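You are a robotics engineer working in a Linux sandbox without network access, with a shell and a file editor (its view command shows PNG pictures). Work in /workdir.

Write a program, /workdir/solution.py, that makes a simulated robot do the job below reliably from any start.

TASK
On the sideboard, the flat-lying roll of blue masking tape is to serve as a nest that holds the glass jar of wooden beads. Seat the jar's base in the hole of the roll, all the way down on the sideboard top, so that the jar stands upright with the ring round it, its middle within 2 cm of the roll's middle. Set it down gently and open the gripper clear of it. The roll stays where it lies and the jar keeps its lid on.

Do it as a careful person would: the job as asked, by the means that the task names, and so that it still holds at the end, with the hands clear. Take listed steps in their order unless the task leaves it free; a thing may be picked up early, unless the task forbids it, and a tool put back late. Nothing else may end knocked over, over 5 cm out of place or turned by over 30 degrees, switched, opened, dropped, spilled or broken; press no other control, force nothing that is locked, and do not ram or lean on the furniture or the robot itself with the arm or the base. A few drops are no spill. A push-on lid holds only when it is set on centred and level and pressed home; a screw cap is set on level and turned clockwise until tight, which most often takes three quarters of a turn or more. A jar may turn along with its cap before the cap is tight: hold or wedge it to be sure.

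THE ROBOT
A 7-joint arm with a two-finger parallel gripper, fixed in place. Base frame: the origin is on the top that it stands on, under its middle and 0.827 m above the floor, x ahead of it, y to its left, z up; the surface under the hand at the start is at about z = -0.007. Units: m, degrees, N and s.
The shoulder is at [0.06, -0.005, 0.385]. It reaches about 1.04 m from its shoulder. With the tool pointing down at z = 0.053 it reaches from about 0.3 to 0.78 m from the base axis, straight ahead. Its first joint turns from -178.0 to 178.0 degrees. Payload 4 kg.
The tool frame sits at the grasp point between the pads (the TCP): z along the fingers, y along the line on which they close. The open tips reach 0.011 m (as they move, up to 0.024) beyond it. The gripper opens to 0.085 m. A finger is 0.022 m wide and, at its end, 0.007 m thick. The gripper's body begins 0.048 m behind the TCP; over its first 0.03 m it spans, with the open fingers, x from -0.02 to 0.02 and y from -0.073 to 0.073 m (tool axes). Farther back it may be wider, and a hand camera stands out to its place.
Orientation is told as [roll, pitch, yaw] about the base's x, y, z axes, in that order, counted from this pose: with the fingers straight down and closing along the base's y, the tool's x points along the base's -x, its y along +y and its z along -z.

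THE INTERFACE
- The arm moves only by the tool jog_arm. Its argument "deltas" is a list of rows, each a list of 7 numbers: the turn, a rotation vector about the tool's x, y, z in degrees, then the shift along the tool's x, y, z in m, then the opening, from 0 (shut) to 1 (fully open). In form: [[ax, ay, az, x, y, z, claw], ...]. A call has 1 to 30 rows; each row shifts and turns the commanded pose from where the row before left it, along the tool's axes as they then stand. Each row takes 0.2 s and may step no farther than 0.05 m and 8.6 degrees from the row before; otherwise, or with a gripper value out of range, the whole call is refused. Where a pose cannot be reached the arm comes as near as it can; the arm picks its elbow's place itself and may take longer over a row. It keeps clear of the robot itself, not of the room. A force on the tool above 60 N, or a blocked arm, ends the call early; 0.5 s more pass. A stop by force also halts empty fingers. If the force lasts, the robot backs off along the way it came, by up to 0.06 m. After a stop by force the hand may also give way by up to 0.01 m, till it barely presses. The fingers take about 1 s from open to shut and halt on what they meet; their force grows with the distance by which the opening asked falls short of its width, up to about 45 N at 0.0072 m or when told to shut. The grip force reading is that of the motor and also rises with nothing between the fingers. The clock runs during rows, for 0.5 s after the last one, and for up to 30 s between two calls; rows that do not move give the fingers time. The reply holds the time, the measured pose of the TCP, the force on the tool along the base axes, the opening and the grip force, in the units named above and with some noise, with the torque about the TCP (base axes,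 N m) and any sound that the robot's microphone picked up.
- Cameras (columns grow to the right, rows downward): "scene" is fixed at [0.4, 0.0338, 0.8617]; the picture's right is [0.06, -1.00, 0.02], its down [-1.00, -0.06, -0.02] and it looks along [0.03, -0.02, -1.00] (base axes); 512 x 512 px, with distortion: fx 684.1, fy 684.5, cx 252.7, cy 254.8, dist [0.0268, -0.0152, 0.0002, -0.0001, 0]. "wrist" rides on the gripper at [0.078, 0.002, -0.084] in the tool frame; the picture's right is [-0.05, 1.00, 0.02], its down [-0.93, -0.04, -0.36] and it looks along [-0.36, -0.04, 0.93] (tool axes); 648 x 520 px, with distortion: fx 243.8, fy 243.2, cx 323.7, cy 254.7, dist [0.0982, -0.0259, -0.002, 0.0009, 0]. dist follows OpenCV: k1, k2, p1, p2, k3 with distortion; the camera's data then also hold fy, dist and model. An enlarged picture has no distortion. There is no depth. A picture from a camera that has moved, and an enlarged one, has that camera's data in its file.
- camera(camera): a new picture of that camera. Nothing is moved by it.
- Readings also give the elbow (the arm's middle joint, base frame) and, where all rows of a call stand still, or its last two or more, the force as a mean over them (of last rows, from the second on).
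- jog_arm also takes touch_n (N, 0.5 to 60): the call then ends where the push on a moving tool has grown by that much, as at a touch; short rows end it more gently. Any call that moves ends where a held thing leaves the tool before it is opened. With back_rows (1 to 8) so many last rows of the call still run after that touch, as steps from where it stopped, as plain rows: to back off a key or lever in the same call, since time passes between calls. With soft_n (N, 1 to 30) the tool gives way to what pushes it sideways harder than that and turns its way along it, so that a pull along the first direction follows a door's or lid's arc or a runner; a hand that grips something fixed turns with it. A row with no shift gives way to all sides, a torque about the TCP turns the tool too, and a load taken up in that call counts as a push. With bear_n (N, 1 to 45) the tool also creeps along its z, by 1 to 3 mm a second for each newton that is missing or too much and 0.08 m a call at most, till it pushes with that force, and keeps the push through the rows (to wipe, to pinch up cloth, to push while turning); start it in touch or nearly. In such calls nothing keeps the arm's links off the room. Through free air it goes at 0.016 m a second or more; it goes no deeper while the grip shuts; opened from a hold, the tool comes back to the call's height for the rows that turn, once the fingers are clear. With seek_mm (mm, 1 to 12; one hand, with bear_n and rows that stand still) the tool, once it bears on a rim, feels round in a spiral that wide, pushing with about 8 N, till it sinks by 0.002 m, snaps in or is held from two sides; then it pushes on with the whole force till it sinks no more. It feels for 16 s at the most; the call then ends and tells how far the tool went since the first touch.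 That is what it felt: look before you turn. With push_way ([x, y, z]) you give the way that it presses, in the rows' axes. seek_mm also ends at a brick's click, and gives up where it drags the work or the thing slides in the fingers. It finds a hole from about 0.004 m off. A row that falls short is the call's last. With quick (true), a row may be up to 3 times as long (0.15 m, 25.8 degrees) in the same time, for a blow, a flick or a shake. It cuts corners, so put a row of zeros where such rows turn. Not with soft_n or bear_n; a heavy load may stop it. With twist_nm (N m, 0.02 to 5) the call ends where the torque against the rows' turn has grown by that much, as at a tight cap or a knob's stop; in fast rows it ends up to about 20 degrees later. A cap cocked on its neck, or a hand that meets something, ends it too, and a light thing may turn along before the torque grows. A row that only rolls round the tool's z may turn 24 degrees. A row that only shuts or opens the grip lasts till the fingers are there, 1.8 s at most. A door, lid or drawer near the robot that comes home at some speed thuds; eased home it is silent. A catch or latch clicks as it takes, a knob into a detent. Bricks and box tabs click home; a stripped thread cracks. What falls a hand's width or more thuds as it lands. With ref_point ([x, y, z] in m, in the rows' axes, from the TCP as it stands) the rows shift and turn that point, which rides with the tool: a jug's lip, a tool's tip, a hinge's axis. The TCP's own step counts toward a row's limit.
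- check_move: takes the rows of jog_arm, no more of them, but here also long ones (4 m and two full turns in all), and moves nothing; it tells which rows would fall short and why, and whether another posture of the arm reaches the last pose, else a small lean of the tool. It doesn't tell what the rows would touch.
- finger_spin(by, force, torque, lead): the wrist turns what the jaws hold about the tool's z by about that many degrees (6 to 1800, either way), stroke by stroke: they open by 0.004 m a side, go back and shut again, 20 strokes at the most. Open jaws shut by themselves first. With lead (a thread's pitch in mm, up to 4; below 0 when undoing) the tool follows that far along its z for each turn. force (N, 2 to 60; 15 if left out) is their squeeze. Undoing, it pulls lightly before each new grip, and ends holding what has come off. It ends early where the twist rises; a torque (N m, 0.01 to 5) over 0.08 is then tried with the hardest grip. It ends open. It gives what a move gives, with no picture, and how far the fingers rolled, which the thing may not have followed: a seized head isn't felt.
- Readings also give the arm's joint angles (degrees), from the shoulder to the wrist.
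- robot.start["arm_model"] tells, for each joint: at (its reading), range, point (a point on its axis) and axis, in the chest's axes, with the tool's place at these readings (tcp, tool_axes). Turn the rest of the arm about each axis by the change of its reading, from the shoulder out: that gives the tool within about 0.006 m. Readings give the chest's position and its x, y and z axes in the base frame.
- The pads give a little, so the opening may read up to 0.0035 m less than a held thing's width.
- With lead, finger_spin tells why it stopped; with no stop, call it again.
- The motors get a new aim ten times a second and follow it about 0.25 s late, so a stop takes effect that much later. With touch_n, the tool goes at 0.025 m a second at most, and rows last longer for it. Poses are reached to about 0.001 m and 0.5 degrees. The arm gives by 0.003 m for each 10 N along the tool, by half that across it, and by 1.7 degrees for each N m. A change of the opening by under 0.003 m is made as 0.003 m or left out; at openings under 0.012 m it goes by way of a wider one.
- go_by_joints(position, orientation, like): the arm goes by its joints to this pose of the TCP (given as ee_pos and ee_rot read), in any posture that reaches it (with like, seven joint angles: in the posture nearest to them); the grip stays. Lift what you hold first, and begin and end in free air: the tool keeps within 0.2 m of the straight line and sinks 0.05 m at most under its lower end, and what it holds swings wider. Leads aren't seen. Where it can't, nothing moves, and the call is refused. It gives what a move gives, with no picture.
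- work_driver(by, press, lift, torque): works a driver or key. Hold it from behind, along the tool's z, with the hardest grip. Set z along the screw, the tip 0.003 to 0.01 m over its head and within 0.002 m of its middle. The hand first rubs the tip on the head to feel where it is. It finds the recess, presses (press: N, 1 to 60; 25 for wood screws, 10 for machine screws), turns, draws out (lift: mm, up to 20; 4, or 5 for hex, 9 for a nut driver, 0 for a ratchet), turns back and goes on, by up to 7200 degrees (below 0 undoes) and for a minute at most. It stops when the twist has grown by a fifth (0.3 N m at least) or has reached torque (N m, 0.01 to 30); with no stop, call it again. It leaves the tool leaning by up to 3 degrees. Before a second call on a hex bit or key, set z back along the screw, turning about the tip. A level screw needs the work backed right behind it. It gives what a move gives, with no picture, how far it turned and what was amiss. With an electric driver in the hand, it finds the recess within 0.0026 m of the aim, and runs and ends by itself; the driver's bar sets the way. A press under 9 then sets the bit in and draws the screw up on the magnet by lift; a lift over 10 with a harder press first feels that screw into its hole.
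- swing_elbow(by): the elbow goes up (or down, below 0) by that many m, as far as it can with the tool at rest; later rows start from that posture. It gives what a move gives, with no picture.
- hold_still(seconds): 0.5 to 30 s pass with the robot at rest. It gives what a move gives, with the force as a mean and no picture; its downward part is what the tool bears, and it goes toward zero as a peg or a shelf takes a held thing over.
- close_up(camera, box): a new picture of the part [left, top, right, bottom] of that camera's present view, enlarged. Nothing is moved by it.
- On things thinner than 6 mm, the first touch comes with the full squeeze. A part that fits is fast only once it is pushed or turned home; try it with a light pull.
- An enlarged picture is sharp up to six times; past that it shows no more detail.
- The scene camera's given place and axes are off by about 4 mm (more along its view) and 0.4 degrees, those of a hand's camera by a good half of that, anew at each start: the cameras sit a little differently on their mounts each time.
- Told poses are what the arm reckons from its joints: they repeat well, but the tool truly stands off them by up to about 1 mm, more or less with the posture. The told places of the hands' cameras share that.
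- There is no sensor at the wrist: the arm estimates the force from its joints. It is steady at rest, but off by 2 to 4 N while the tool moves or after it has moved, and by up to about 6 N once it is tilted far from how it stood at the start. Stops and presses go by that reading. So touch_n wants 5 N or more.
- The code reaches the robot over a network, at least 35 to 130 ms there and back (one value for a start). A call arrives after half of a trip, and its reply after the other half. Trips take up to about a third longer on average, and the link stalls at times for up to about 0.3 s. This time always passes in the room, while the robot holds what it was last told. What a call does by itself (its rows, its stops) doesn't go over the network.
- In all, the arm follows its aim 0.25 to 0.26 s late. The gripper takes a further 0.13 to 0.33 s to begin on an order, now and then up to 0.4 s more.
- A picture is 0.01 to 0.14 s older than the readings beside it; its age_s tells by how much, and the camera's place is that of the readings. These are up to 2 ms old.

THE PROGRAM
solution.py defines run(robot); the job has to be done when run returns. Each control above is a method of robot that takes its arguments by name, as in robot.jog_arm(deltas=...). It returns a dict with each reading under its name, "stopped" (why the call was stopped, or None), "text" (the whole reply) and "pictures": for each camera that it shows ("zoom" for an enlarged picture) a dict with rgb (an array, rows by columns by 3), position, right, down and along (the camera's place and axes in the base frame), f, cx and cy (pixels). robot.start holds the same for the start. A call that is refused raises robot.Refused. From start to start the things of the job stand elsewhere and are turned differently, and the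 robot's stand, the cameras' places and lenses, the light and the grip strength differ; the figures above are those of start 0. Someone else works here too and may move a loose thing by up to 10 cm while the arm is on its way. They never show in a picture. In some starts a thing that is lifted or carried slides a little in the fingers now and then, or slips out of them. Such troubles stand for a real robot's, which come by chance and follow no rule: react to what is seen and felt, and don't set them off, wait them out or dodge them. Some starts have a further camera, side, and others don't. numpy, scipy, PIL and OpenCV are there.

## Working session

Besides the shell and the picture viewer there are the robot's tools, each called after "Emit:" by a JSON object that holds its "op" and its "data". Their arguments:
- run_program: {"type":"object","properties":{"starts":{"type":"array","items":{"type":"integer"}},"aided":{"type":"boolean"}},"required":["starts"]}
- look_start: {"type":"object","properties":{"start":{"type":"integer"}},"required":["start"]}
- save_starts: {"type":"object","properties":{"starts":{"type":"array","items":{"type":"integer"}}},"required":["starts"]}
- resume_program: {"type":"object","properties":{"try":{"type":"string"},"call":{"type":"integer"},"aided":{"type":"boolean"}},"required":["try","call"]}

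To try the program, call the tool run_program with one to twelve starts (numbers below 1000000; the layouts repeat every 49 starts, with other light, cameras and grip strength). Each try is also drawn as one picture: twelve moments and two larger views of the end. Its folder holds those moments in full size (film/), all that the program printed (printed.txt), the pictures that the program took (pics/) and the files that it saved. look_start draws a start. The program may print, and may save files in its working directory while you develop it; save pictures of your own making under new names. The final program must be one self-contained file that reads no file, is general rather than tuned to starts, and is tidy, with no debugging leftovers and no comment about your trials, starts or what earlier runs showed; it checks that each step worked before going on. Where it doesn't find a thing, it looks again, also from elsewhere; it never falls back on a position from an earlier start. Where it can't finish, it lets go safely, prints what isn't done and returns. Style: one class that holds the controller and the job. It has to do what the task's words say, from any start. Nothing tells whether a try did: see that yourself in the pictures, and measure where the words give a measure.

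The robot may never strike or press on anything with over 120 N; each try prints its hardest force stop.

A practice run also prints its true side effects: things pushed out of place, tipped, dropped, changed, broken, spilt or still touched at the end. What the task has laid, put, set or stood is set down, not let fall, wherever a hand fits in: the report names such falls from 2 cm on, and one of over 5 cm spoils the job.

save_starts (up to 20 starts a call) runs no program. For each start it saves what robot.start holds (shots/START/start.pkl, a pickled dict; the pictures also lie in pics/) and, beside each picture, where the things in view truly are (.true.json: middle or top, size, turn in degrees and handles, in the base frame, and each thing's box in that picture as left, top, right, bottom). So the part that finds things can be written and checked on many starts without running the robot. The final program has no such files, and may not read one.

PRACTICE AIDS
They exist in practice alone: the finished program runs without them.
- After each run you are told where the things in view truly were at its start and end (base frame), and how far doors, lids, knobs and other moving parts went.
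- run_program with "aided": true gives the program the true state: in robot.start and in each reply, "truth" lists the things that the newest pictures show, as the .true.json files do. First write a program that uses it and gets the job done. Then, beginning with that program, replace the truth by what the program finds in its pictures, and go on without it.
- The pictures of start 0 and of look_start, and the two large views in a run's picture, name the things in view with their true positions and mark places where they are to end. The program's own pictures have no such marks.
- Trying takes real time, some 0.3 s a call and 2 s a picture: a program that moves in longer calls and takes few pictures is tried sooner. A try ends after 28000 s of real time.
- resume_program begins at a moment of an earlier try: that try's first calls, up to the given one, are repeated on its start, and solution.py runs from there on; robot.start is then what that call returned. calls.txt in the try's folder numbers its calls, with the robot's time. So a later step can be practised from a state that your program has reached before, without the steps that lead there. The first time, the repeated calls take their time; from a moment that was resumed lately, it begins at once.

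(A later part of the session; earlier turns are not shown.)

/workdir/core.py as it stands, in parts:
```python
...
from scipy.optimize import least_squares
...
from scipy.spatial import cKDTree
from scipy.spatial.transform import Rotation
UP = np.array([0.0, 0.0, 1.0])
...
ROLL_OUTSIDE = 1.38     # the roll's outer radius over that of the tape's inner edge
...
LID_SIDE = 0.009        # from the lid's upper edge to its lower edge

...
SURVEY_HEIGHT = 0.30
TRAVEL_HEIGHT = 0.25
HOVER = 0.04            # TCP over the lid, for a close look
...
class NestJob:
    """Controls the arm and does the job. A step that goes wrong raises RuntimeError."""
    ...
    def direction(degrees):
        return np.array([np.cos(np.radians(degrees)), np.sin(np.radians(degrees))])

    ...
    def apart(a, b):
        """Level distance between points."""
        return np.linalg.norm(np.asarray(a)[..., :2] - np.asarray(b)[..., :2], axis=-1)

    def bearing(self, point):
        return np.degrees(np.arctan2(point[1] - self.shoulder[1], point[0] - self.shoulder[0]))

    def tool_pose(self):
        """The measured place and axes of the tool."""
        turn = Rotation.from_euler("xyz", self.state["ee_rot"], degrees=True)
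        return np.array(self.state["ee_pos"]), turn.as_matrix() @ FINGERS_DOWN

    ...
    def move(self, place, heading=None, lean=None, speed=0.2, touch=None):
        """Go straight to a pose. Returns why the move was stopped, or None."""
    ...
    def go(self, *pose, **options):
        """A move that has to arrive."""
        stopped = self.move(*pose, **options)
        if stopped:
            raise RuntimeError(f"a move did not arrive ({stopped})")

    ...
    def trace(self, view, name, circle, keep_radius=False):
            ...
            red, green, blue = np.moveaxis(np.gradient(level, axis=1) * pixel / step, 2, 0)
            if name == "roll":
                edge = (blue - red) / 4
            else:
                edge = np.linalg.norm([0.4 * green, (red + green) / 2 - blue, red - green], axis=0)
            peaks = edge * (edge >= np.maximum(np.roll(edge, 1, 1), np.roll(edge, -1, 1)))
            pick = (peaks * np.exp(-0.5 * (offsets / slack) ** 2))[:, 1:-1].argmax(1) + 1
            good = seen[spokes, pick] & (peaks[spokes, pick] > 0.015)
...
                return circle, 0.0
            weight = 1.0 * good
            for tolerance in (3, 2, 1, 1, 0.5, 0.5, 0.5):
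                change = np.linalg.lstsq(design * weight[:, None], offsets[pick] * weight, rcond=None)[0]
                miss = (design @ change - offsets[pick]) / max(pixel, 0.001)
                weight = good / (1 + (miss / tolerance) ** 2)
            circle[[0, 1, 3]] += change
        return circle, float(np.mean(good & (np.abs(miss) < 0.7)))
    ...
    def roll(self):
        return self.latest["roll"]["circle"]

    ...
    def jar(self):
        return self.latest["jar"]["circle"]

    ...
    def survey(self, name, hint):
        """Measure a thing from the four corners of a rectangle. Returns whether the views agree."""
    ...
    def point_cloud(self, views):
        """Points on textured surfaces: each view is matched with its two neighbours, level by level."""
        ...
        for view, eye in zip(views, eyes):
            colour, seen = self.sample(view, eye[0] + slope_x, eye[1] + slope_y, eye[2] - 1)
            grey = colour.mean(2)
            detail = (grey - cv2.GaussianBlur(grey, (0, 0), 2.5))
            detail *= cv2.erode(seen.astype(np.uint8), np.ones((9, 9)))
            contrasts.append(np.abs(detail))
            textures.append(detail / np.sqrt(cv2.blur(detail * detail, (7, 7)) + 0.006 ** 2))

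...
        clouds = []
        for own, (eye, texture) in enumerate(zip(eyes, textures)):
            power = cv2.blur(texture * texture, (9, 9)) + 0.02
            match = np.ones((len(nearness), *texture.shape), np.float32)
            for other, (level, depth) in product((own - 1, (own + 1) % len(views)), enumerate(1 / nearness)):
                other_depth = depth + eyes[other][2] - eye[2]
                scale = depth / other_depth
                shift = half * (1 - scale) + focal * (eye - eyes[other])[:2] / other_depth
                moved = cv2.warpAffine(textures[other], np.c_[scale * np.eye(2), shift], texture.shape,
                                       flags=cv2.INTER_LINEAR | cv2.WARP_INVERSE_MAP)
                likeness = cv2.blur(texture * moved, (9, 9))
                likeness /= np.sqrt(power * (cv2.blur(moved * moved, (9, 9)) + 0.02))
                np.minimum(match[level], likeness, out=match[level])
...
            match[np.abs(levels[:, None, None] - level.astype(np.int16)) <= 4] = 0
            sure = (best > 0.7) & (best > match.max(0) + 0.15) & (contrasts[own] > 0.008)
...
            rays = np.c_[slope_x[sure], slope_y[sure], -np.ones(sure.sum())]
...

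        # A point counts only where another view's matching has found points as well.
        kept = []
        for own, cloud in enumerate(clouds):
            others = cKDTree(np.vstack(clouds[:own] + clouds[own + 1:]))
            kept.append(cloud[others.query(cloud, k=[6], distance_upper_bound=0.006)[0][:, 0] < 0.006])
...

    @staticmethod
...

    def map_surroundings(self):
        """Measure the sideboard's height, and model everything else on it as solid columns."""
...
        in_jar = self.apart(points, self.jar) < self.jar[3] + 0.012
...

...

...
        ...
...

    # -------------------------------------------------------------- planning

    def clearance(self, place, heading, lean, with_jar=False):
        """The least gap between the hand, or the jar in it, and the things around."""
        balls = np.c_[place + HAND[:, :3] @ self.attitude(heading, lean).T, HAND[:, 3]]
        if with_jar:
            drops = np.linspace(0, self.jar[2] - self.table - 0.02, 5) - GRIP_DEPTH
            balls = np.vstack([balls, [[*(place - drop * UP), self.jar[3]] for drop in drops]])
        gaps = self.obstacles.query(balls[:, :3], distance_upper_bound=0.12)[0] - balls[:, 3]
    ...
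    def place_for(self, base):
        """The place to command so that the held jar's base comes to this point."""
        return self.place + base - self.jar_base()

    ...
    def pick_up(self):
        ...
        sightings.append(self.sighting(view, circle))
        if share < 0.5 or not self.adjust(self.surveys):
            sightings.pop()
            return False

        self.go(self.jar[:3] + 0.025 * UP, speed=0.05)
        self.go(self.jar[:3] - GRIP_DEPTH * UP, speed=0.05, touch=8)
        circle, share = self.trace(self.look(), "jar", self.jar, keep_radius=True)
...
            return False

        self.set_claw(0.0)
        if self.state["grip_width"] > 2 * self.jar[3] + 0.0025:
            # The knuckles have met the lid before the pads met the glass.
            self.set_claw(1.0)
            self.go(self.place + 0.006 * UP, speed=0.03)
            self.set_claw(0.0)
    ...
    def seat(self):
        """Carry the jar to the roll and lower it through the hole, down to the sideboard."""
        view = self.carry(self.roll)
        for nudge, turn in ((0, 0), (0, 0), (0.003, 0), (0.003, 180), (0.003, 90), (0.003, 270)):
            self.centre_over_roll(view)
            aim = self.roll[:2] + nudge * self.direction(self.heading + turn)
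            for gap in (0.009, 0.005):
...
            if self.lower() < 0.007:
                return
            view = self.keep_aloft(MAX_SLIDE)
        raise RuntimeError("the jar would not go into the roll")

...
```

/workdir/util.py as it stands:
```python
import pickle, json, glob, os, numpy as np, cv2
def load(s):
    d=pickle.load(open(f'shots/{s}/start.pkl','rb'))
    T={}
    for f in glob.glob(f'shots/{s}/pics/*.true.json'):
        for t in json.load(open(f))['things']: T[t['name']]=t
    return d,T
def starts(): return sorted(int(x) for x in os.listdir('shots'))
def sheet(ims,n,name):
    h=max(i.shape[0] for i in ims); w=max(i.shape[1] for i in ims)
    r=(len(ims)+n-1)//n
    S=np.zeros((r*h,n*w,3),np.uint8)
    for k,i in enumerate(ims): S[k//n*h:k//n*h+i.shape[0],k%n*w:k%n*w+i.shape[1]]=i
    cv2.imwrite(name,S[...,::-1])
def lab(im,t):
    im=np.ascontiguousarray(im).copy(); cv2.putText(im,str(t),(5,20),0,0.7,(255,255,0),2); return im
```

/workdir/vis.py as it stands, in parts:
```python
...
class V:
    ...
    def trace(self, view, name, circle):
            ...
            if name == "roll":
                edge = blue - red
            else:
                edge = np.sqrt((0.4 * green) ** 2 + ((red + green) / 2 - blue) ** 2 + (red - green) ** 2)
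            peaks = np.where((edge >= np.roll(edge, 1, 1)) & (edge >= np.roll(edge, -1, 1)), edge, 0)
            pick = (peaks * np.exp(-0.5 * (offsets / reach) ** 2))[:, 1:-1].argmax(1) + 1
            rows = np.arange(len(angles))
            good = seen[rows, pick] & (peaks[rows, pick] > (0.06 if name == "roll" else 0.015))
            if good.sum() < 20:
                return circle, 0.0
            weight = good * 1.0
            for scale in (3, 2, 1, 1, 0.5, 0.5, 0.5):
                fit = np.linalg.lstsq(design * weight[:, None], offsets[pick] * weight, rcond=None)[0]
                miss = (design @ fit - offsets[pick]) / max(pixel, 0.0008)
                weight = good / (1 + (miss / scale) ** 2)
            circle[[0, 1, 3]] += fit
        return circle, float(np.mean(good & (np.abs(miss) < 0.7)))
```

View /workdir/pics/a.png

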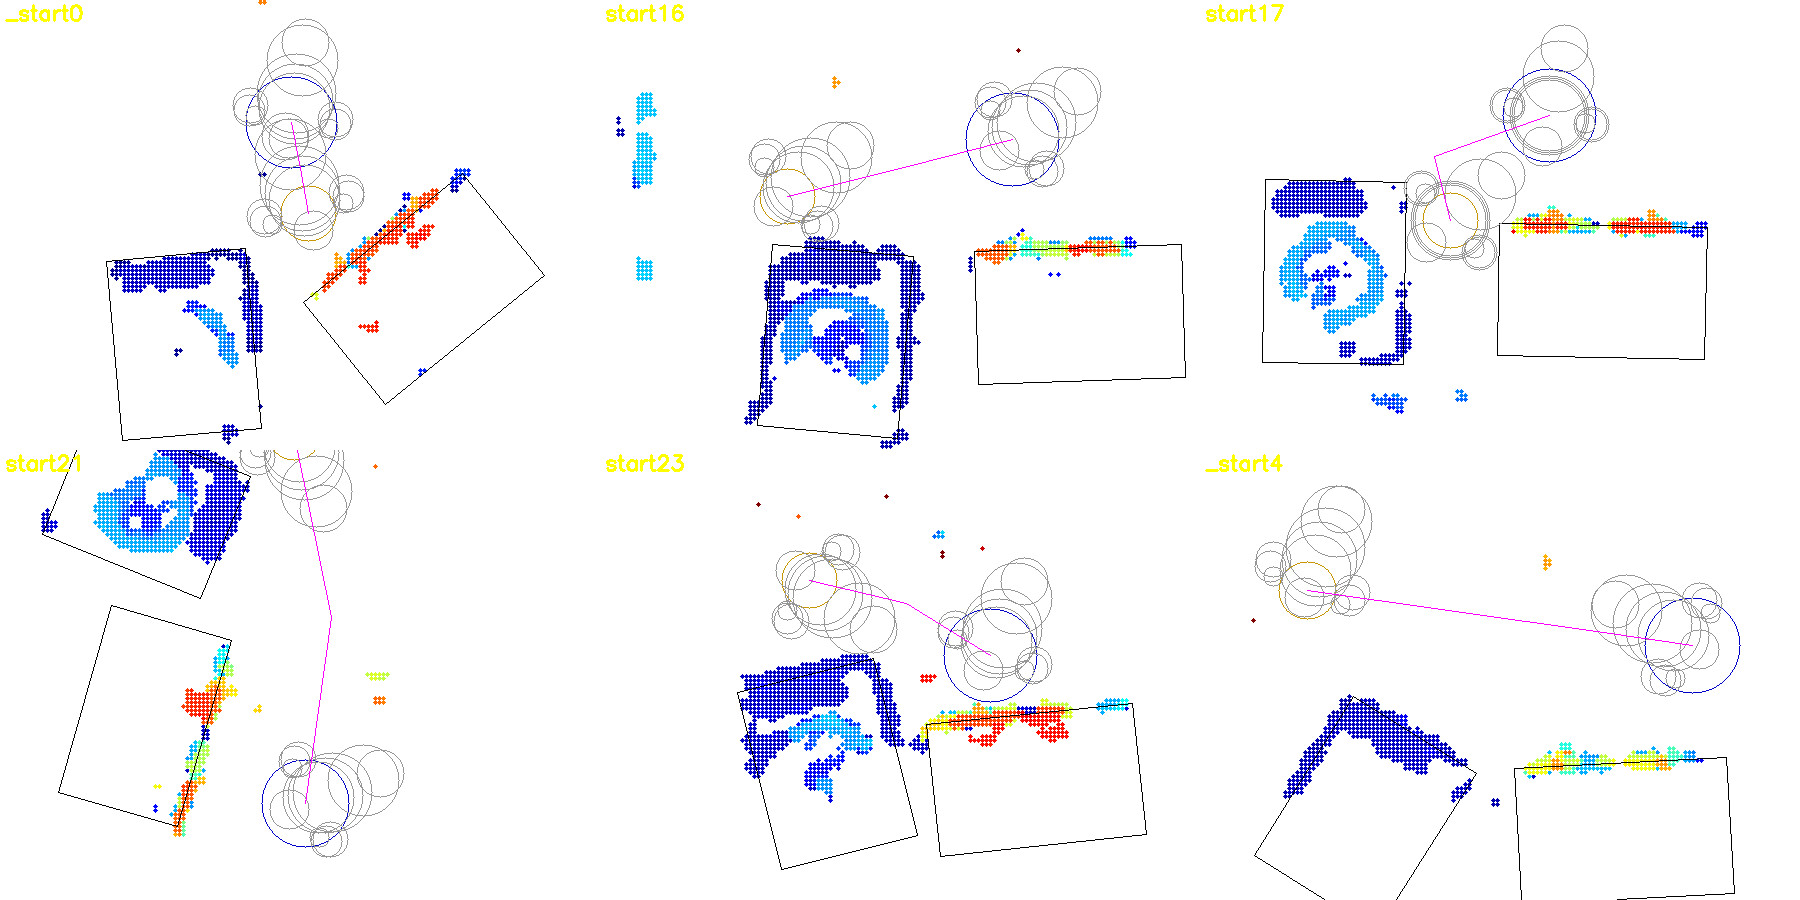

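```bash
cd /workdir; cat > ed.py <<'E'
def sub(a,b,f='core.py'):
    s=open(f).read(); assert s.count(a)==1,(s.count(a),a); open(f,'w').write(s.replace(a,b))
def between(a,b,new,f='core.py'):
    s=open(f).read(); i=s.index(a); k=s.index(b,i); open(f,'w').write(s[:i]+new+s[k:])
E
python3 - <<'E'
from ed import *
sub("from scipy.spatial import cKDTree","from scipy.sparse.csgraph import connected_components\nfrom scipy.spatial import cKDTree")
between("            best, level = match.max(0), match.argmax(0)","    # -------------------------------------------------------------- planning",'''            level = match[1:-1].argmax(0) + 1
            below, best, above = (np.take_along_axis(match, level[None] + i, 0)[0] for i in (-1, 0, 1))
            match[np.abs(levels[:, None, None] - level) <= 4] = 0
            sure = (best > 0.7) & (best > match.max(0) + 0.15) & (contrasts[own] > 0.008)
            peak = level + 0.5 * (above - below) / np.maximum(2 * best - above - below, 1e-3)
            rays = np.c_[slope_x[sure], slope_y[sure], -np.ones(sure.sum())]
            clouds.append(eye + rays / np.interp(peak[sure], levels, nearness)[:, None])

        # A point counts only where another view's matching has found points as well.
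        kept = []
        for own, cloud in enumerate(clouds):
            others = cKDTree(np.vstack(clouds[:own] + clouds[own + 1:]))
            kept.append(cloud[others.query(cloud, k=[6], distance_upper_bound=0.006)[0][:, 0] < 0.006])
        return np.vstack(kept), np.repeat(eyes, [len(cloud) for cloud in kept], axis=0)

    @staticmethod
    def clusters(points, gap):
        """A label for each point; points within gap of each other share theirs."""
        tree = cKDTree(points)
        return connected_components(tree.sparse_distance_matrix(tree, gap, output_type="coo_matrix"))[1]

    def map_surroundings(self):
        """Measure the sideboard's height, and model everything else on it as solid columns."""
        clouds = [self.point_cloud(survey["views"]) for survey in self.latest.values()]
        points, eyes = (np.vstack(part) for part in zip(*clouds))
        in_roll = self.apart(points, self.roll) < ROLL_OUTSIDE * self.roll[3] + 0.015
        in_jar = self.apart(points, self.jar) < self.jar[3] + 0.012
        other = ~(in_roll & (points[:, 2] < self.roll[2] + 0.02)) & ~in_jar

        self.table = self.roll[2] - ROLL_HEIGHT * self.roll[3]
        level = points[other & (np.abs(points[:, 2] - self.table) < 0.007), 2]
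        if len(level) > 200:
            self.table = np.median(level)

        raised = np.flatnonzero(other & (points[:, 2] > self.table + 0.013))
        raised = raised[np.unique(np.round(points[raised] / VOXEL), axis=0, return_index=True)[1]]
        label = self.clusters(points[raised], 0.012)
        raised = raised[np.bincount(label)[label] >= 40]
        solid = [points[raised]]
        tall = raised[points[raised, 2] > self.table + 0.035]
        label = self.clusters(points[tall, :2], 0.03)
        for group in (tall[label == i] for i in np.unique(label)):
            solid.append(self.block_behind(points[group], eyes[group]))

        tops = np.unique(np.round(np.vstack(solid) / VOXEL), axis=0)
        columns = np.vstack([tops[tops[:, 2] >= drop] - drop * UP for drop in range(0, 52, 2)])
        self.obstacles = cKDTree(VOXEL * np.unique(columns, axis=0))

    def block_behind(self, points, eyes):
        """The top of the block that a tall, wide face belongs to: plain sides give no points."""
        normals = self.direction(np.arange(180)).T
        counts = [np.histogram(points[:, :2] @ normal, 500, (-1.5, 1.5))[0] for normal in normals]
        normal = normals[np.square(counts).sum(1).argmax()]
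        normal = normal * np.sign(np.median((eyes - points)[:, :2] @ normal))
        sideways = np.array([-normal[1], normal[0]])
        out, along = points[:, :2] @ normal, points[:, :2] @ sideways
        top = np.percentile(points[:, 2], 99)
        if top < self.jar[2] or np.ptp(along) < 0.08:
            return np.empty((0, 3))
        out, along = np.meshgrid(np.median(out) - np.arange(0, 0.16, 0.01),
                                 np.linspace(along.min() - 0.008, along.max() + 0.008, 30))
        flat = np.outer(out, normal) + np.outer(along, sideways)
        return np.c_[flat, np.full(len(flat), top + 0.02)]

''')
sub('''        clouds = []
        for own, (eye, texture) in enumerate(zip(eyes, textures)):
            nearness = np.linspace(0.7, 7.5, 130)
''','''        nearness, levels = np.linspace(0.7, 7.5, 130), np.arange(130, dtype=np.int16)
        clouds = []
        for own, (eye, texture) in enumerate(zip(eyes, textures)):
''')
sub("np.abs(levels[:, None, None] - level) <= 4","np.abs(levels[:, None, None] - level.astype(np.int16)) <= 4")
sub("LID_SIDE = 0.009 ","ROLL_HEIGHT = 0.6       # a first guess at its height, in the same measure\nLID_SIDE = 0.009 ")
sub("SURVEY_HEIGHT = 0.30\n","VOXEL = 0.005\nSURVEY_HEIGHT = 0.30\n")
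sub("if good.sum() < 20:","if good.sum() < 14:")
sub("if share < 0.2 or self.apart(circle, self.jar) > 0.004:","if share < 0.12 or self.apart(circle, self.jar) > 0.004:")
sub("self.go(self.place_for([*aim, self.roll[2] + gap]), speed=0.02)","self.move(self.place_for([*aim, self.roll[2] + gap]), speed=0.02, touch=8)")
E
cat > shim.py <<'E'


class _Spy:
    def __init__(s, robot):
        s._r = robot; s.start = robot.start; s.Refused = robot.Refused; s.log = []; s.last = robot.start; s.T = {}; s.job = None
        s.note('start', robot.start)
    def note(s, tag, rep):
        tr = rep.get('truth') or []
        for t in (tr['things'] if isinstance(tr, dict) else tr): s.T[t['name']] = t
        if 'ee_pos' in rep: s.last = rep
        T = dict(s.T); j = s.job
        if j: T['_est'] = {**{k: v['circle'].copy() for k, v in j.latest.items()}, 'table': j.table, 'slide': j.held and j.held['slide'], 'mount': j.mount.copy(), 'heading': j.heading, 'lean': j.lean}
        s.log.append((tag, rep, {k: v for k, v in s.last.items() if k != 'pictures'}, T))
    def __getattr__(s, name):
        import sys
        def call(**kw):
            f = sys._getframe(1); names = []
            while f and f.f_code.co_name != 'run': names.append(f.f_code.co_name); f = f.f_back
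            rep = getattr(s._r, name)(**kw); s.note('/'.join(names[::-1]), rep); return rep
        return call


def run(robot):
    import pickle
    spy = _Spy(robot); spy.job = NestJob(spy)
    try: spy.job.run()
    finally: pickle.dump(spy.log, open('log.pkl', 'wb'))
E
cat core.py shim.py > solution.py; python3 t3.py | grep -E "table|plan"
cat > tr2.py <<'E'
import sys,pickle,numpy as np
np.set_printoptions(suppress=True)
verbose='-v' in sys.argv
for d in [a for a in sys.argv[1:] if a!='-v']:
    L=pickle.load(open(d+'/log.pkl','rb')); print(d,len(L),open(d+'/printed.txt').read().strip().replace('\n',' | ')[:600])
    prev=None
    for t,r,l,T in L[1:]:
        e=T['_est']; sl=e['slide']
        odd=(r['stopped'] and 'lower' not in t) or (sl is not None and prev is not None and abs(sl-prev)>.002); prev=sl
        if verbose or odd or 'set_claw' in t:
            j=T.get('bead jar'); m=T.get('masking tape')
            print('  ',t[-34:],l['t'],l['ee_pos'],'j7',l['joint angles'][6],'lean',round(e['lean']),'w',l['grip_width'],'sl',sl and round(sl*1e3,1),*(('J',j['centre'],j['tilt'],'M',m and m['centre'][:2]) if j else ()),(r['stopped'] or '')[:70])
E
```

```text
   table -0.0004 2.0198123455047607
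  plan 110 10 70 0.21
   table 0.0006 2.4925830364227295
  plan 70 10 70 0.3
   table -0.0022 2.0142672061920166
  plan 140 16 70 0.2
   table 0.0014 1.9182138442993164
  plan 70 10 110 0.33
   table 0.0069 2.110147476196289
  plan 70 16 80 0.26
   table 0.0014 1.9992015361785889
  plan 70 16 150 0.22
```

Emit:
{"op": "run_program", "data": {"starts": [17,4,31,10], "aided": true}}

```text
start 17: the program ran to its end; ended at 281 s after 223 calls; force stops 0; side effects: none; picture: runs/005_start17/film.png
truly, at the start (base frame, m): bead jar middle [0.491, -0.062, 0.059], turned -5.0 degrees; sideboard top top [0.114, -0.041, 0.0], turned 179.0 degrees; masking tape middle [0.615, 0.071, 0.013], turned -91.0 degrees; lid middle [0.491, -0.062, 0.121], turned -5.0 degrees
truly, at the end (base frame, m): bead jar middle [0.615, 0.07, 0.059], turned -79.0 degrees; sideboard top top [0.114, -0.041, 0.0], turned 179.0 degrees; leftover yarn middle [-0.228, 0.016, 0.017]
truly, parts that move: notions chest top right drawer slides from 0 (shut) to 114 (open) mm: 0 at the start, 0 to 0 on the way, 0 at the end; notions chest top left drawer slides from 0 (shut) to 114 (open) mm: 0 at the start, 0 to 0 on the way, 0 at the end; notions chest middle right drawer slides from 0 (shut) to 114 (open) mm: 0 at the start, 0 to 0 on the way, 0 at the end; notions chest middle left drawer slides from 0 (shut) to 114 (open) mm: 0 at the start, 0 to 0 on the way, 0 at the end; notions chest bottom right drawer slides from 0 (shut) to 114 (open) mm: 0 at the start, 0 to 0 on the way, 0 at the end; notions chest bottom left drawer slides from 0 (shut) to 114 (open) mm: 0 at the start, 0 to 0 on the way, 0 at the end; kitchen scale tare button slides from 0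 (shut) to 2 (open) mm: -0 at the start, -0 to -0 on the way, -0 at the end
Setback: the roll was not found.
Setback: the roll was not found.
Setback: a move did not arrive (the arm fell short).
Setback: the roll was not found.
Setback: a move did not arrive (the arm fell short).
Not done: the jar is not seated in the roll, because a move did not arrive (the arm fell short).

start 4: the program ran to its end; ended at 89 s after 73 calls; force stops 0; side effects: none; picture: runs/005_start4/film.png
truly, at the start (base frame, m): bead jar middle [0.361, 0.092, 0.058], turned -100.0 degrees; sideboard top top [0.164, -0.098, -0.004], turned 179.0 degrees; small bowl middle [0.433, -0.189, 0.04], turned -122.0 degrees; kitchen scale middle [0.434, -0.187, 0.006], turned 148.0 degrees; kitchen scale tare button middle [0.432, -0.078, 0.017], slid to -0.0 (shut 0.0, open 0.002); notions chest top right drawer middle [0.693, -0.205, 0.153], slid to 0.0 (shut 0.0, open 0.117); notions chest middle right drawer middle [0.693, -0.205, 0.089], slid to 0.0 (shut 0.0, open 0.117); lid middle [0.361, 0.092, 0.121], turned -100.0 degrees; woven sample cloth middle [0.153, -0.078, -0.003], its own corners [[0.286, 0.082, -0.003], [0.03, 0.087, -0.003], [0.022, -0.234, -0.003], [0.279, -0.238, -0.003]], 100% lying open; notions chest bottom right drawer middle [0.693, -0.205, 0.025], slid to 0.0 (shut 0.0, open 0.117); notions chest middle [0.758, -0.208, 0.097], turned -87.0 degrees; notions chest top left drawer middle [0.822, -0.198, 0.153], slid to 0.0 (shut 0.0, open 0.117)
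truly, at the end (base frame, m): bead jar middle [0.845, 0.023, 0.058], turned -35.0 degrees; sideboard top top [0.164, -0.098, -0.004], turned 179.0 degrees; lid middle [0.845, 0.023, 0.121], turned -35.0 degrees; notions chest top right drawer middle [0.693, -0.205, 0.153], slid to 0.0 (shut 0.0, open 0.117); notions chest top left drawer middle [0.822, -0.198, 0.153], slid to 0.0 (shut 0.0, open 0.117); notions chest middle right drawer middle [0.693, -0.205, 0.089], slid to 0.0 (shut 0.0, open 0.117); masking tape middle [0.844, 0.024, 0.01], turned -91.0 degrees; notions chest middle [0.758, -0.208, 0.097], turned -87.0 degrees; notions chest middle left drawer middle [0.822, -0.198, 0.089], slid to 0.0 (shut 0.0, open 0.117); notions chest bottom right drawer middle [0.693, -0.205, 0.025], slid to 0.0 (shut 0.0, open 0.117); notions chest bottom left drawer middle [0.822, -0.198, 0.025], slid to 0.0 (shut 0.0, open 0.117); kitchen scale tare button middle [0.432, -0.078, 0.017], slid to -0.0 (shut 0.0, open 0.002); small bowl middle [0.433, -0.189, 0.04], turned -122.0 degrees; kitchen scale middle [0.434, -0.187, 0.006], turned 148.0 degrees
truly, parts that move: kitchen scale tare button slides from 0 (shut) to 2 (open) mm: -0 at the start, -0 to -0 on the way, -0 at the end; notions chest top right drawer slides from 0 (shut) to 117 (open) mm: 0 at the start, 0 to 0 on the way, 0 at the end; notions chest middle right drawer slides from 0 (shut) to 117 (open) mm: 0 at the start, 0 to 0 on the way, 0 at the end; notions chest bottom right drawer slides from 0 (shut) to 117 (open) mm: 0 at the start, 0 to 0 on the way, 0 at the end; notions chest top left drawer slides from 0 (shut) to 117 (open) mm: 0 at the start, 0 to 0 on the way, 0 at the end; notions chest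 middle left drawer slides from 0 (shut) to 117 (open) mm: 0 at the start, 0 to 0 on the way, 0 at the end; notions chest bottom left drawer slides from 0 (shut) to 117 (open) mm: 0 at the start, 0 to 0 on the way, 0 at the end; top sideboard drawer slides from 0 (shut) to 328 (open) mm: 0 at the start, 0 to 0 on the way, 0 at the end
Done: the jar stands in the roll, 0 mm off its middle.

start 31: the program ran to its end; ended at 230 s after 218 calls; force stops 0; side effects: none; picture: runs/005_start31/film.png
truly, at the start (base frame, m): bead jar middle [0.097, 0.268, 0.059], turned 38.0 degrees; notions chest top right drawer middle [0.481, 0.342, 0.152], slid to 0.0 (shut 0.0, open 0.115); notions chest middle right drawer middle [0.481, 0.342, 0.089], slid to 0.0 (shut 0.0, open 0.115); notions chest middle [0.527, 0.385, 0.097], turned -41.0 degrees; notions chest top left drawer middle [0.564, 0.436, 0.152], slid to 0.0 (shut 0.0, open 0.115); notions chest bottom right drawer middle [0.481, 0.342, 0.027], slid to 0.0 (shut 0.0, open 0.115); small bowl middle [0.312, 0.223, 0.042], turned -50.0 degrees; notions chest middle left drawer middle [0.564, 0.436, 0.089], slid to 0.0 (shut 0.0, open 0.115); kitchen scale middle [0.311, 0.224, 0.009], turned -140.0 degrees; notions chest bottom left drawer middle [0.564, 0.436, 0.027], slid to 0.0 (shut 0.0, open 0.115); masking tape middle [0.37, 0.46, 0.012], turned -42.0 degrees; kitchen scale tare button middle [0.209, 0.256, 0.019], slid to -0.0 (shut 0.0, open 0.002); lid middle [0.097, 0.268, 0.121], turned 38.0 degrees
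truly, at the end (base frame, m): bead jar middle [0.37, 0.46, 0.059], turned 26.0 degrees; sideboard top top [0.087, 0.047, -0.001], turned -132.0 degrees; notions chest top right drawer middle [0.481, 0.342, 0.152], slid to 0.0 (shut 0.0, open 0.115); notions chest middle right drawer middle [0.481, 0.342, 0.089], slid to 0.0 (shut 0.0, open 0.115); notions chest middle [0.527, 0.385, 0.097], turned -41.0 degrees; small bowl middle [0.312, 0.223, 0.042], turned -50.0 degrees; lid middle [0.37, 0.46, 0.121], turned 26.0 degrees; notions chest top left drawer middle [0.564, 0.436, 0.152], slid to 0.0 (shut 0.0, open 0.115); notions chest bottom right drawer middle [0.481, 0.342, 0.027], slid to 0.0 (shut 0.0, open 0.115); kitchen scale middle [0.311, 0.224, 0.009], turned -140.0 degrees; notions chest middle left drawer middle [0.564, 0.436, 0.089], slid to 0.0 (shut 0.0, open 0.115); kitchen scale tare button middle [0.209, 0.256, 0.019], slid to -0.0 (shut 0.0, open 0.002); masking tape middle [0.37, 0.46, 0.012], turned -42.0 degrees; notions chest bottom left drawer middle [0.564, 0.436, 0.027], slid to 0.0 (shut 0.0, open 0.115)
truly, parts that move: notions chest top right drawer slides from 0 (shut) to 115 (open) mm: 0 at the start, 0 to 0 on the way, 0 at the end; notions chest middle right drawer slides from 0 (shut) to 115 (open) mm: 0 at the start, 0 to 0 on the way, 0 at the end; notions chest top left drawer slides from 0 (shut) to 115 (open) mm: 0 at the start, 0 to 0 on the way, 0 at the end; notions chest bottom right drawer slides from 0 (shut) to 115 (open) mm: 0 at the start, 0 to 0 on the way, 0 at the end; notions chest middle left drawer slides from 0 (shut) to 115 (open) mm: 0 at the start, 0 to 0 on the way, 0 at the end; notions chest bottom left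 drawer slides from 0 (shut) to 115 (open) mm: 0 at the start, 0 to 0 on the way, 0 at the end; kitchen scale tare button slides from 0 (shut) to 2 (open) mm: -0 at the start, -0 to -0 on the way, -0 at the end; top sideboard drawer slides from 0 (shut) to 321 (open) mm: 0 at the start, 0 to 0 on the way, 0 at the end
Setback: the jar has slid too far in the fingers.
Setback: a move did not arrive (stopped in row 13: the arm was blocked (upper arm on something outside); the commanded pose is now the measured one).
Setback: a move did not arrive (stopped in row 9: the arm was blocked (upper arm on something outside); the commanded pose is now the measured one).
Setback: a move did not arrive (stopped in row 6: the arm was blocked (upper arm on something outside); the commanded pose is now the measured one).
Setback: a move did not arrive (stopped in row 9: the arm was blocked; the commanded pose is now the measured one).
Setback: a move did not arrive (stopped in row 7: the arm was blocked (upper arm on something outside); the commanded pose is now the measured one).
Setback: a move did not arrive (stopped in row 7: the arm was blocked (upper arm on something outside); the commanded pose is now the measured one).
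Not done: the jar is not seated in the roll, because a move did not arrive (stopped in row 7: the arm was blocked (upper arm on something outside); the commanded pose is now the measured one).

start 10: the program ran to its end; ended at 229 s after 172 calls; force stops 0; side effects: none; picture: runs/005_start10/film.png
truly, at the start (base frame, m): bead jar middle [0.621, 0.11, 0.057], turned 55.0 degrees; sideboard top top [0.16, -0.084, -0.002], turned -178.0 degrees; lid middle [0.621, 0.11, 0.118], turned 55.0 degrees; masking tape middle [0.707, -0.008, 0.011], turned -88.0 degrees; kitchen scale tare button middle [0.37, -0.072, 0.018], slid to -0.0 (shut 0.0, open 0.002); notions chest top right drawer middle [0.667, -0.161, 0.149], slid to 0.0 (shut 0.0, open 0.113)
truly, at the end (base frame, m): bead jar middle [0.707, -0.01, 0.057], turned 53.0 degrees; sideboard top top [0.16, -0.084, -0.002], turned -178.0 degrees; leftover yarn middle [-0.182, -0.044, 0.015]
truly, parts that move: kitchen scale tare button slides from 0 (shut) to 2 (open) mm: -0 at the start, -0 to -0 on the way, -0 at the end; notions chest top right drawer slides from 0 (shut) to 113 (open) mm: 0 at the start, 0 to 0 on the way, 0 at the end; notions chest top left drawer slides from 0 (shut) to 113 (open) mm: 0 at the start, 0 to 0 on the way, 0 at the end; notions chest middle right drawer slides from 0 (shut) to 113 (open) mm: 0 at the start, 0 to 0 on the way, 0 at the end; notions chest middle left drawer slides from 0 (shut) to 113 (open) mm: 0 at the start, 0 to 0 on the way, 0 at the end; notions chest bottom right drawer slides from 0 (shut) to 113 (open) mm: 0 at the start, 0 to 0 on the way, 0 at the end; notions chest bottom left drawer slides from 0 (shut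) to 113 (open) mm: 0 at the start, 0 to 0 on the way, 0 at the end
Setback: the roll was not found.
Setback: a move did not arrive (the arm fell short).
Setback: a move did not arrive (the arm fell short).
Setback: the roll was not found.
Setback: a move did not arrive (the arm fell short).
Setback: a move did not arrive (the arm fell short).
Setback: a move did not arrive (the arm fell short).
Not done: the jar is not seated in the roll, because a move did not arrive (the arm fell short).
```

```bash
cd /workdir; python3 - <<'E'
from util import *
L=pickle.load(open('runs/005_start31/log.pkl','rb'))
n=0
for i,(t,r,l,T) in enumerate(L[1:],1):
    if 'ee_pos' not in r: continue
    if (i<48 and i>8) or (r['stopped'] and 'block' in r['stopped']):
        print(i,t[:24],l['t'],np.round(l['ee_pos'],3),np.round(l['joint angles']).astype(int)[[0,1,2,6]],np.round(l['elbow'],2),l['grip_width'],T['_est']['slide'],L[i+1][3]['bead jar']['centre'],(r['stopped'] or '')[18:40])
print([ (i,T['_est']['slide']) for i,(t,r,l,T) in enumerate(L) if i>48 and 'lower' in t])
ims=[lab(L[0][1]['pictures']['side']['rgb'][:,100:748],'31 side')]
for s in (21,32):ims.append(lab(load(s)[0]['pictures']['side']['rgb'][:,100:748],s))
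sheet(ims,3,'pics/a.png')
E
```

```text
11 locate/survey/go/move 17.8 [0.079 0.311 0.3  ] [84  9 -2 20] [0.07 0.06 0.8 ] 0.0851 None [0.097, 0.268, 0.059] 
13 locate/survey/go/move 19.0 [0.136 0.28  0.3  ] [76  6  2 32] [0.08 0.04 0.8 ] 0.0851 None [0.097, 0.268, 0.059] 
15 locate/survey/go/move 22.3 [0.136 0.28  0.299] [ 72   6  -3 122] [0.08 0.04 0.8 ] 0.0851 None [0.097, 0.268, 0.059] 
17 locate/survey/go/move 23.6 [0.078 0.312 0.299] [ 79   9  -8 108] [0.08 0.06 0.8 ] 0.0851 None [0.097, 0.268, 0.059] 
19 pick_up/go/move 29.3 [0.098 0.269 0.249] [86 14 -5 34] [0.07 0.1  0.79] 0.0851 None [0.097, 0.268, 0.059] 
20 pick_up/go/move 31.3 [0.098 0.269 0.164] [ 81  28 -11  21] [0.1  0.19 0.76] 0.0851 None [0.097, 0.268, 0.059] 
22 pick_up/go/move 32.4 [0.097 0.269 0.152] [ 82  30 -10  19] [0.1  0.2  0.75] 0.0851 None [0.097, 0.268, 0.059] 
23 pick_up/go/move 35.1 [0.098 0.268 0.099] [87 38 -4 14] [0.08 0.26 0.71] 0.0851 None [0.097, 0.268, 0.059] 
25 pick_up/set_claw 37.1 [0.098 0.268 0.1  ] [87 38 -4 14] [0.08 0.26 0.72] 0.0729 None [0.097, 0.269, 0.059] 
28 seat/carry/keep_aloft/go 39.0 [0.098 0.269 0.142] [82 31 -9 18] [0.09 0.21 0.75] 0.0725 0.0 [0.097, 0.269, 0.059] 
30 back_out/lower/move 40.2 [0.098 0.269 0.142] [82 31 -9 18] [0.09 0.21 0.75] 0.0725 0.0415 [0.097, 0.269, 0.059] the force on the tool 
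32 back_out/let_go/set_claw 41.8 [0.098 0.269 0.142] [82 31 -9 18] [0.09 0.21 0.75] 0.0847 None [0.098, 0.27, 0.059] 
33 back_out/let_go/rise/mov 43.2 [0.098 0.268 0.203] [ 77  22 -16  24] [0.1  0.15 0.78] 0.0847 None [0.098, 0.27, 0.059] 
34 back_out/let_go/rise/mov 44.2 [0.097 0.269 0.25 ] [ 74  15 -18  29] [0.09 0.1  0.79] 0.0847 None [0.098, 0.27, 0.059] 
38 locate/survey/go/move 48.7 [0.348 0.473 0.3  ] [ 53  39 -10  48] [0.22 0.21 0.71] 0.0847 None [0.098, 0.27, 0.059] 
40 locate/survey/go/move 49.9 [0.407 0.446 0.3  ] [ 47  40 -10  54] [0.25 0.19 0.71] 0.0847 None [0.098, 0.27, 0.059] 
42 locate/survey/go/move 53.2 [0.407 0.447 0.3  ] [ 37  43 -30 134] [0.29 0.17 0.7 ] 0.0847 None [0.098, 0.27, 0.059] 
44 locate/survey/go/move 54.4 [0.348 0.473 0.3  ] [ 43  41 -31 127] [0.27 0.18 0.7 ] 0.0847 None [0.098, 0.27, 0.059] 
93 locate/survey/go/move 107.8 [0.408 0.454 0.309] [ 33  45 -42 128] [0.31 0.16 0.68] 0.0851 None [0.37, 0.46, 0.059]  the arm was blocked (
122 locate/go/move 136.1 [0.383 0.25  0.308] [ 15  22 -31  87] [0.21 0.03 0.78] 0.0851 None [0.37, 0.46, 0.059] the arm was blocked (u
143 locate/go/move 158.0 [0.385 0.279 0.301] [ 23  24 -25  84] [0.22 0.06 0.77] 0.0851 None [0.37, 0.46, 0.059] the arm was blocked (u
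172 locate/go/move 188.9 [0.398 0.204 0.302] [ 13  20 -24  92] [0.2  0.03 0.78] 0.0851 None [0.37, 0.46, 0.059] the arm was blocked; t
193 locate/go/move 208.6 [0.414 0.232 0.301] [ 15  24 -25  87] [0.22 0.04 0.77] 0.0851 None [0.37, 0.46, 0.059] the arm was blocked (u
214 locate/go/move 228.2 [0.41  0.238 0.3  ] [ 16  24 -25  87] [0.22 0.04 0.77] 0.0851 None [0.37, 0.46, 0.059] the arm was blocked (u
[(81, 0.00025), (82, 0.00025)]
```

View /workdir/pics/a.png

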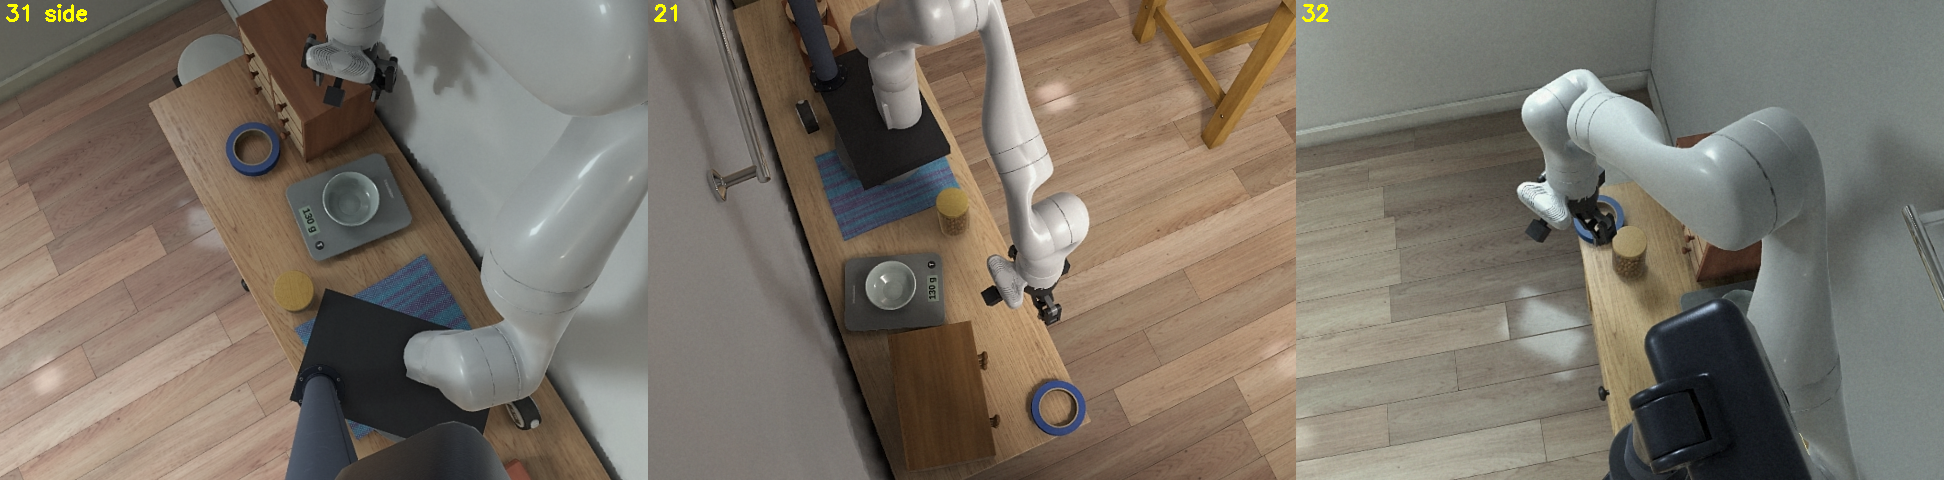

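```bash
cd /workdir; cat core.py > solution.py; cat >> solution.py <<'E'

def run(robot):
    j=NestJob(robot)
    def p(t):
        tcp,ax=j.tool_pose(); w=tcp-j.hand_length*ax[:,2]; b=j.bearing(w)
        off=(np.array(j.state['elbow'])-j.shoulder)[:2]@j.direction(b+90)
        print(t,j.state['t'],np.round(j.state['joint angles']).astype(int)[[0,2,6]],'off',round(off*1e3),'err',np.round((tcp-j.place)*1e3,1),j.state['stopped'] or '')
    def sw(by=.05):
        try: j.state=robot.swing_elbow(by=by); p('swing')
        except robot.Refused as e: print('refused',e)
    P=np.array([.6,.15,.3]); b=j.bearing(P)
    p('start')
    j.move(P,b+150); p('150'); sw(); print(j.state['text'][-160:])
    j.move(P+[0,0,.01]); p('tiny'); j.move(P+[0,0,-.05],speed=.02); p('slow'); sw()
    j.move(P,b+100); p('100'); sw(); j.move(P+[0,0,-.05],speed=.02); p('slow')
    j.move(P,b+50); p('50'); sw(); j.move(P+[0,0,-.05],speed=.02); p('slow')
    j.move(P,b); p('0'); sw(); sw()
    j.move(P,b+50); p('50'); j.move(P,b+100); p('100'); j.move(P,b+150); p('150')
E
```

```text
(no output)
```

Emit:
{"op": "run_program", "data": {"starts": [15], "aided": true}}

```text
start 15: the program ran to its end; ended at 33 s after 17 calls; force stops 0; side effects: none; picture: runs/006_start15/film.png
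truly, at the start (base frame, m): bead jar middle [0.385, 0.029, 0.055], turned -106.0 degrees; sideboard top top [0.131, -0.115, -0.004], turned 179.0 degrees; lid middle [0.385, 0.029, 0.117], turned -106.0 degrees; masking tape middle [0.533, 0.021, 0.009], turned -91.0 degrees
truly, at the end (base frame, m): bead jar middle [0.385, 0.029, 0.055], turned -106.0 degrees; sideboard top top [0.131, -0.115, -0.004], turned 179.0 degrees; lid middle [0.385, 0.029, 0.117], turned -106.0 degrees; masking tape middle [0.533, 0.021, 0.009], turned -91.0 degrees; notions chest top right drawer middle [0.632, -0.21, 0.147], slid to 0.0 (shut 0.0, open 0.114); notions chest top left drawer middle [0.757, -0.205, 0.147], slid to 0.0 (shut 0.0, open 0.114); notions chest middle right drawer middle [0.632, -0.21, 0.085], slid to 0.0 (shut 0.0, open 0.114); notions chest middle [0.695, -0.214, 0.093], turned -88.0 degrees; notions chest middle left drawer middle [0.757, -0.205, 0.085], slid to 0.0 (shut 0.0, open 0.114)
truly, parts that move: notions chest top right drawer slides from 0 (shut) to 114 (open) mm: 0 at the start, 0 to 0 on the way, 0 at the end; notions chest top left drawer slides from 0 (shut) to 114 (open) mm: 0 at the start, 0 to 0 on the way, 0 at the end; notions chest middle right drawer slides from 0 (shut) to 114 (open) mm: 0 at the start, 0 to 0 on the way, 0 at the end; notions chest middle left drawer slides from 0 (shut) to 114 (open) mm: 0 at the start, 0 to 0 on the way, 0 at the end; notions chest bottom right drawer slides from 0 (shut) to 114 (open) mm: 0 at the start, 0 to 0 on the way, 0 at the end; notions chest bottom left drawer slides from 0 (shut) to 114 (open) mm: 0 at the start, 0 to 0 on the way, 0 at the end
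start 0.0 [ 22 -19 134] off -54 err [0. 0. 0.] 
150 1.9 [  8 -15 143] off -44 err [-0.6  0.  -0.5] 
swing 2.8 [  8 -15 143] off -43 err [0.  0.2 0.4] 
091]
out of reach, approached as far as the arm can: row 1
chest position: [0.0001, 0.0, 0.3847]
chest axes: [[1.0, 0.0, 0.0], [0.0, 1.0, 0.0], [0.0, 0.0, 1.0]]
tiny 3.7 [  8 -16 143] off -44 err [-0.2  0.  -0.3] 
slow 7.5 [  8 -14 142] off -44 err [-0.3  0.3 -0.4] 
swing 8.5 [  8 -14 142] off -43 err [-0.2  0.4  0.1] 
100 10.7 [14 -3 99] off -14 err [-0.6  0.4  0.6] 
swing 11.7 [14 -3 99] off -14 err [-0.7  0.1  0.3] 
slow 14.9 [14 -2 99] off -11 err [-0.6  0.3  0.3] 
50 17.1 [20 10 55] off 17 err [-0.2 -0.1  0.8] 
swing 18.0 [20 10 55] off 17 err [0.  0.1 0.3] 
slow 21.3 [21 10 56] off 21 err [-0.1 -0.1  0.8] 
0 23.5 [27 22 10] off 49 err [-0.6  0.   1. ] 
swing 24.9 [20  9  4] off 14 err [-0.5  0.1  1.1] 
swing 25.8 [20  9  4] off 15 err [-0.6  0.   0.9] 
50 28.1 [13 -4 48] off -16 err [-0.1 -0.3  1. ] 
100 30.3 [  7 -17  92] off -46 err [-0.1  0.1  0.9] 
150 32.5 [  2 -28 137] off -74 err [-0.5  0.2  0.9]
```

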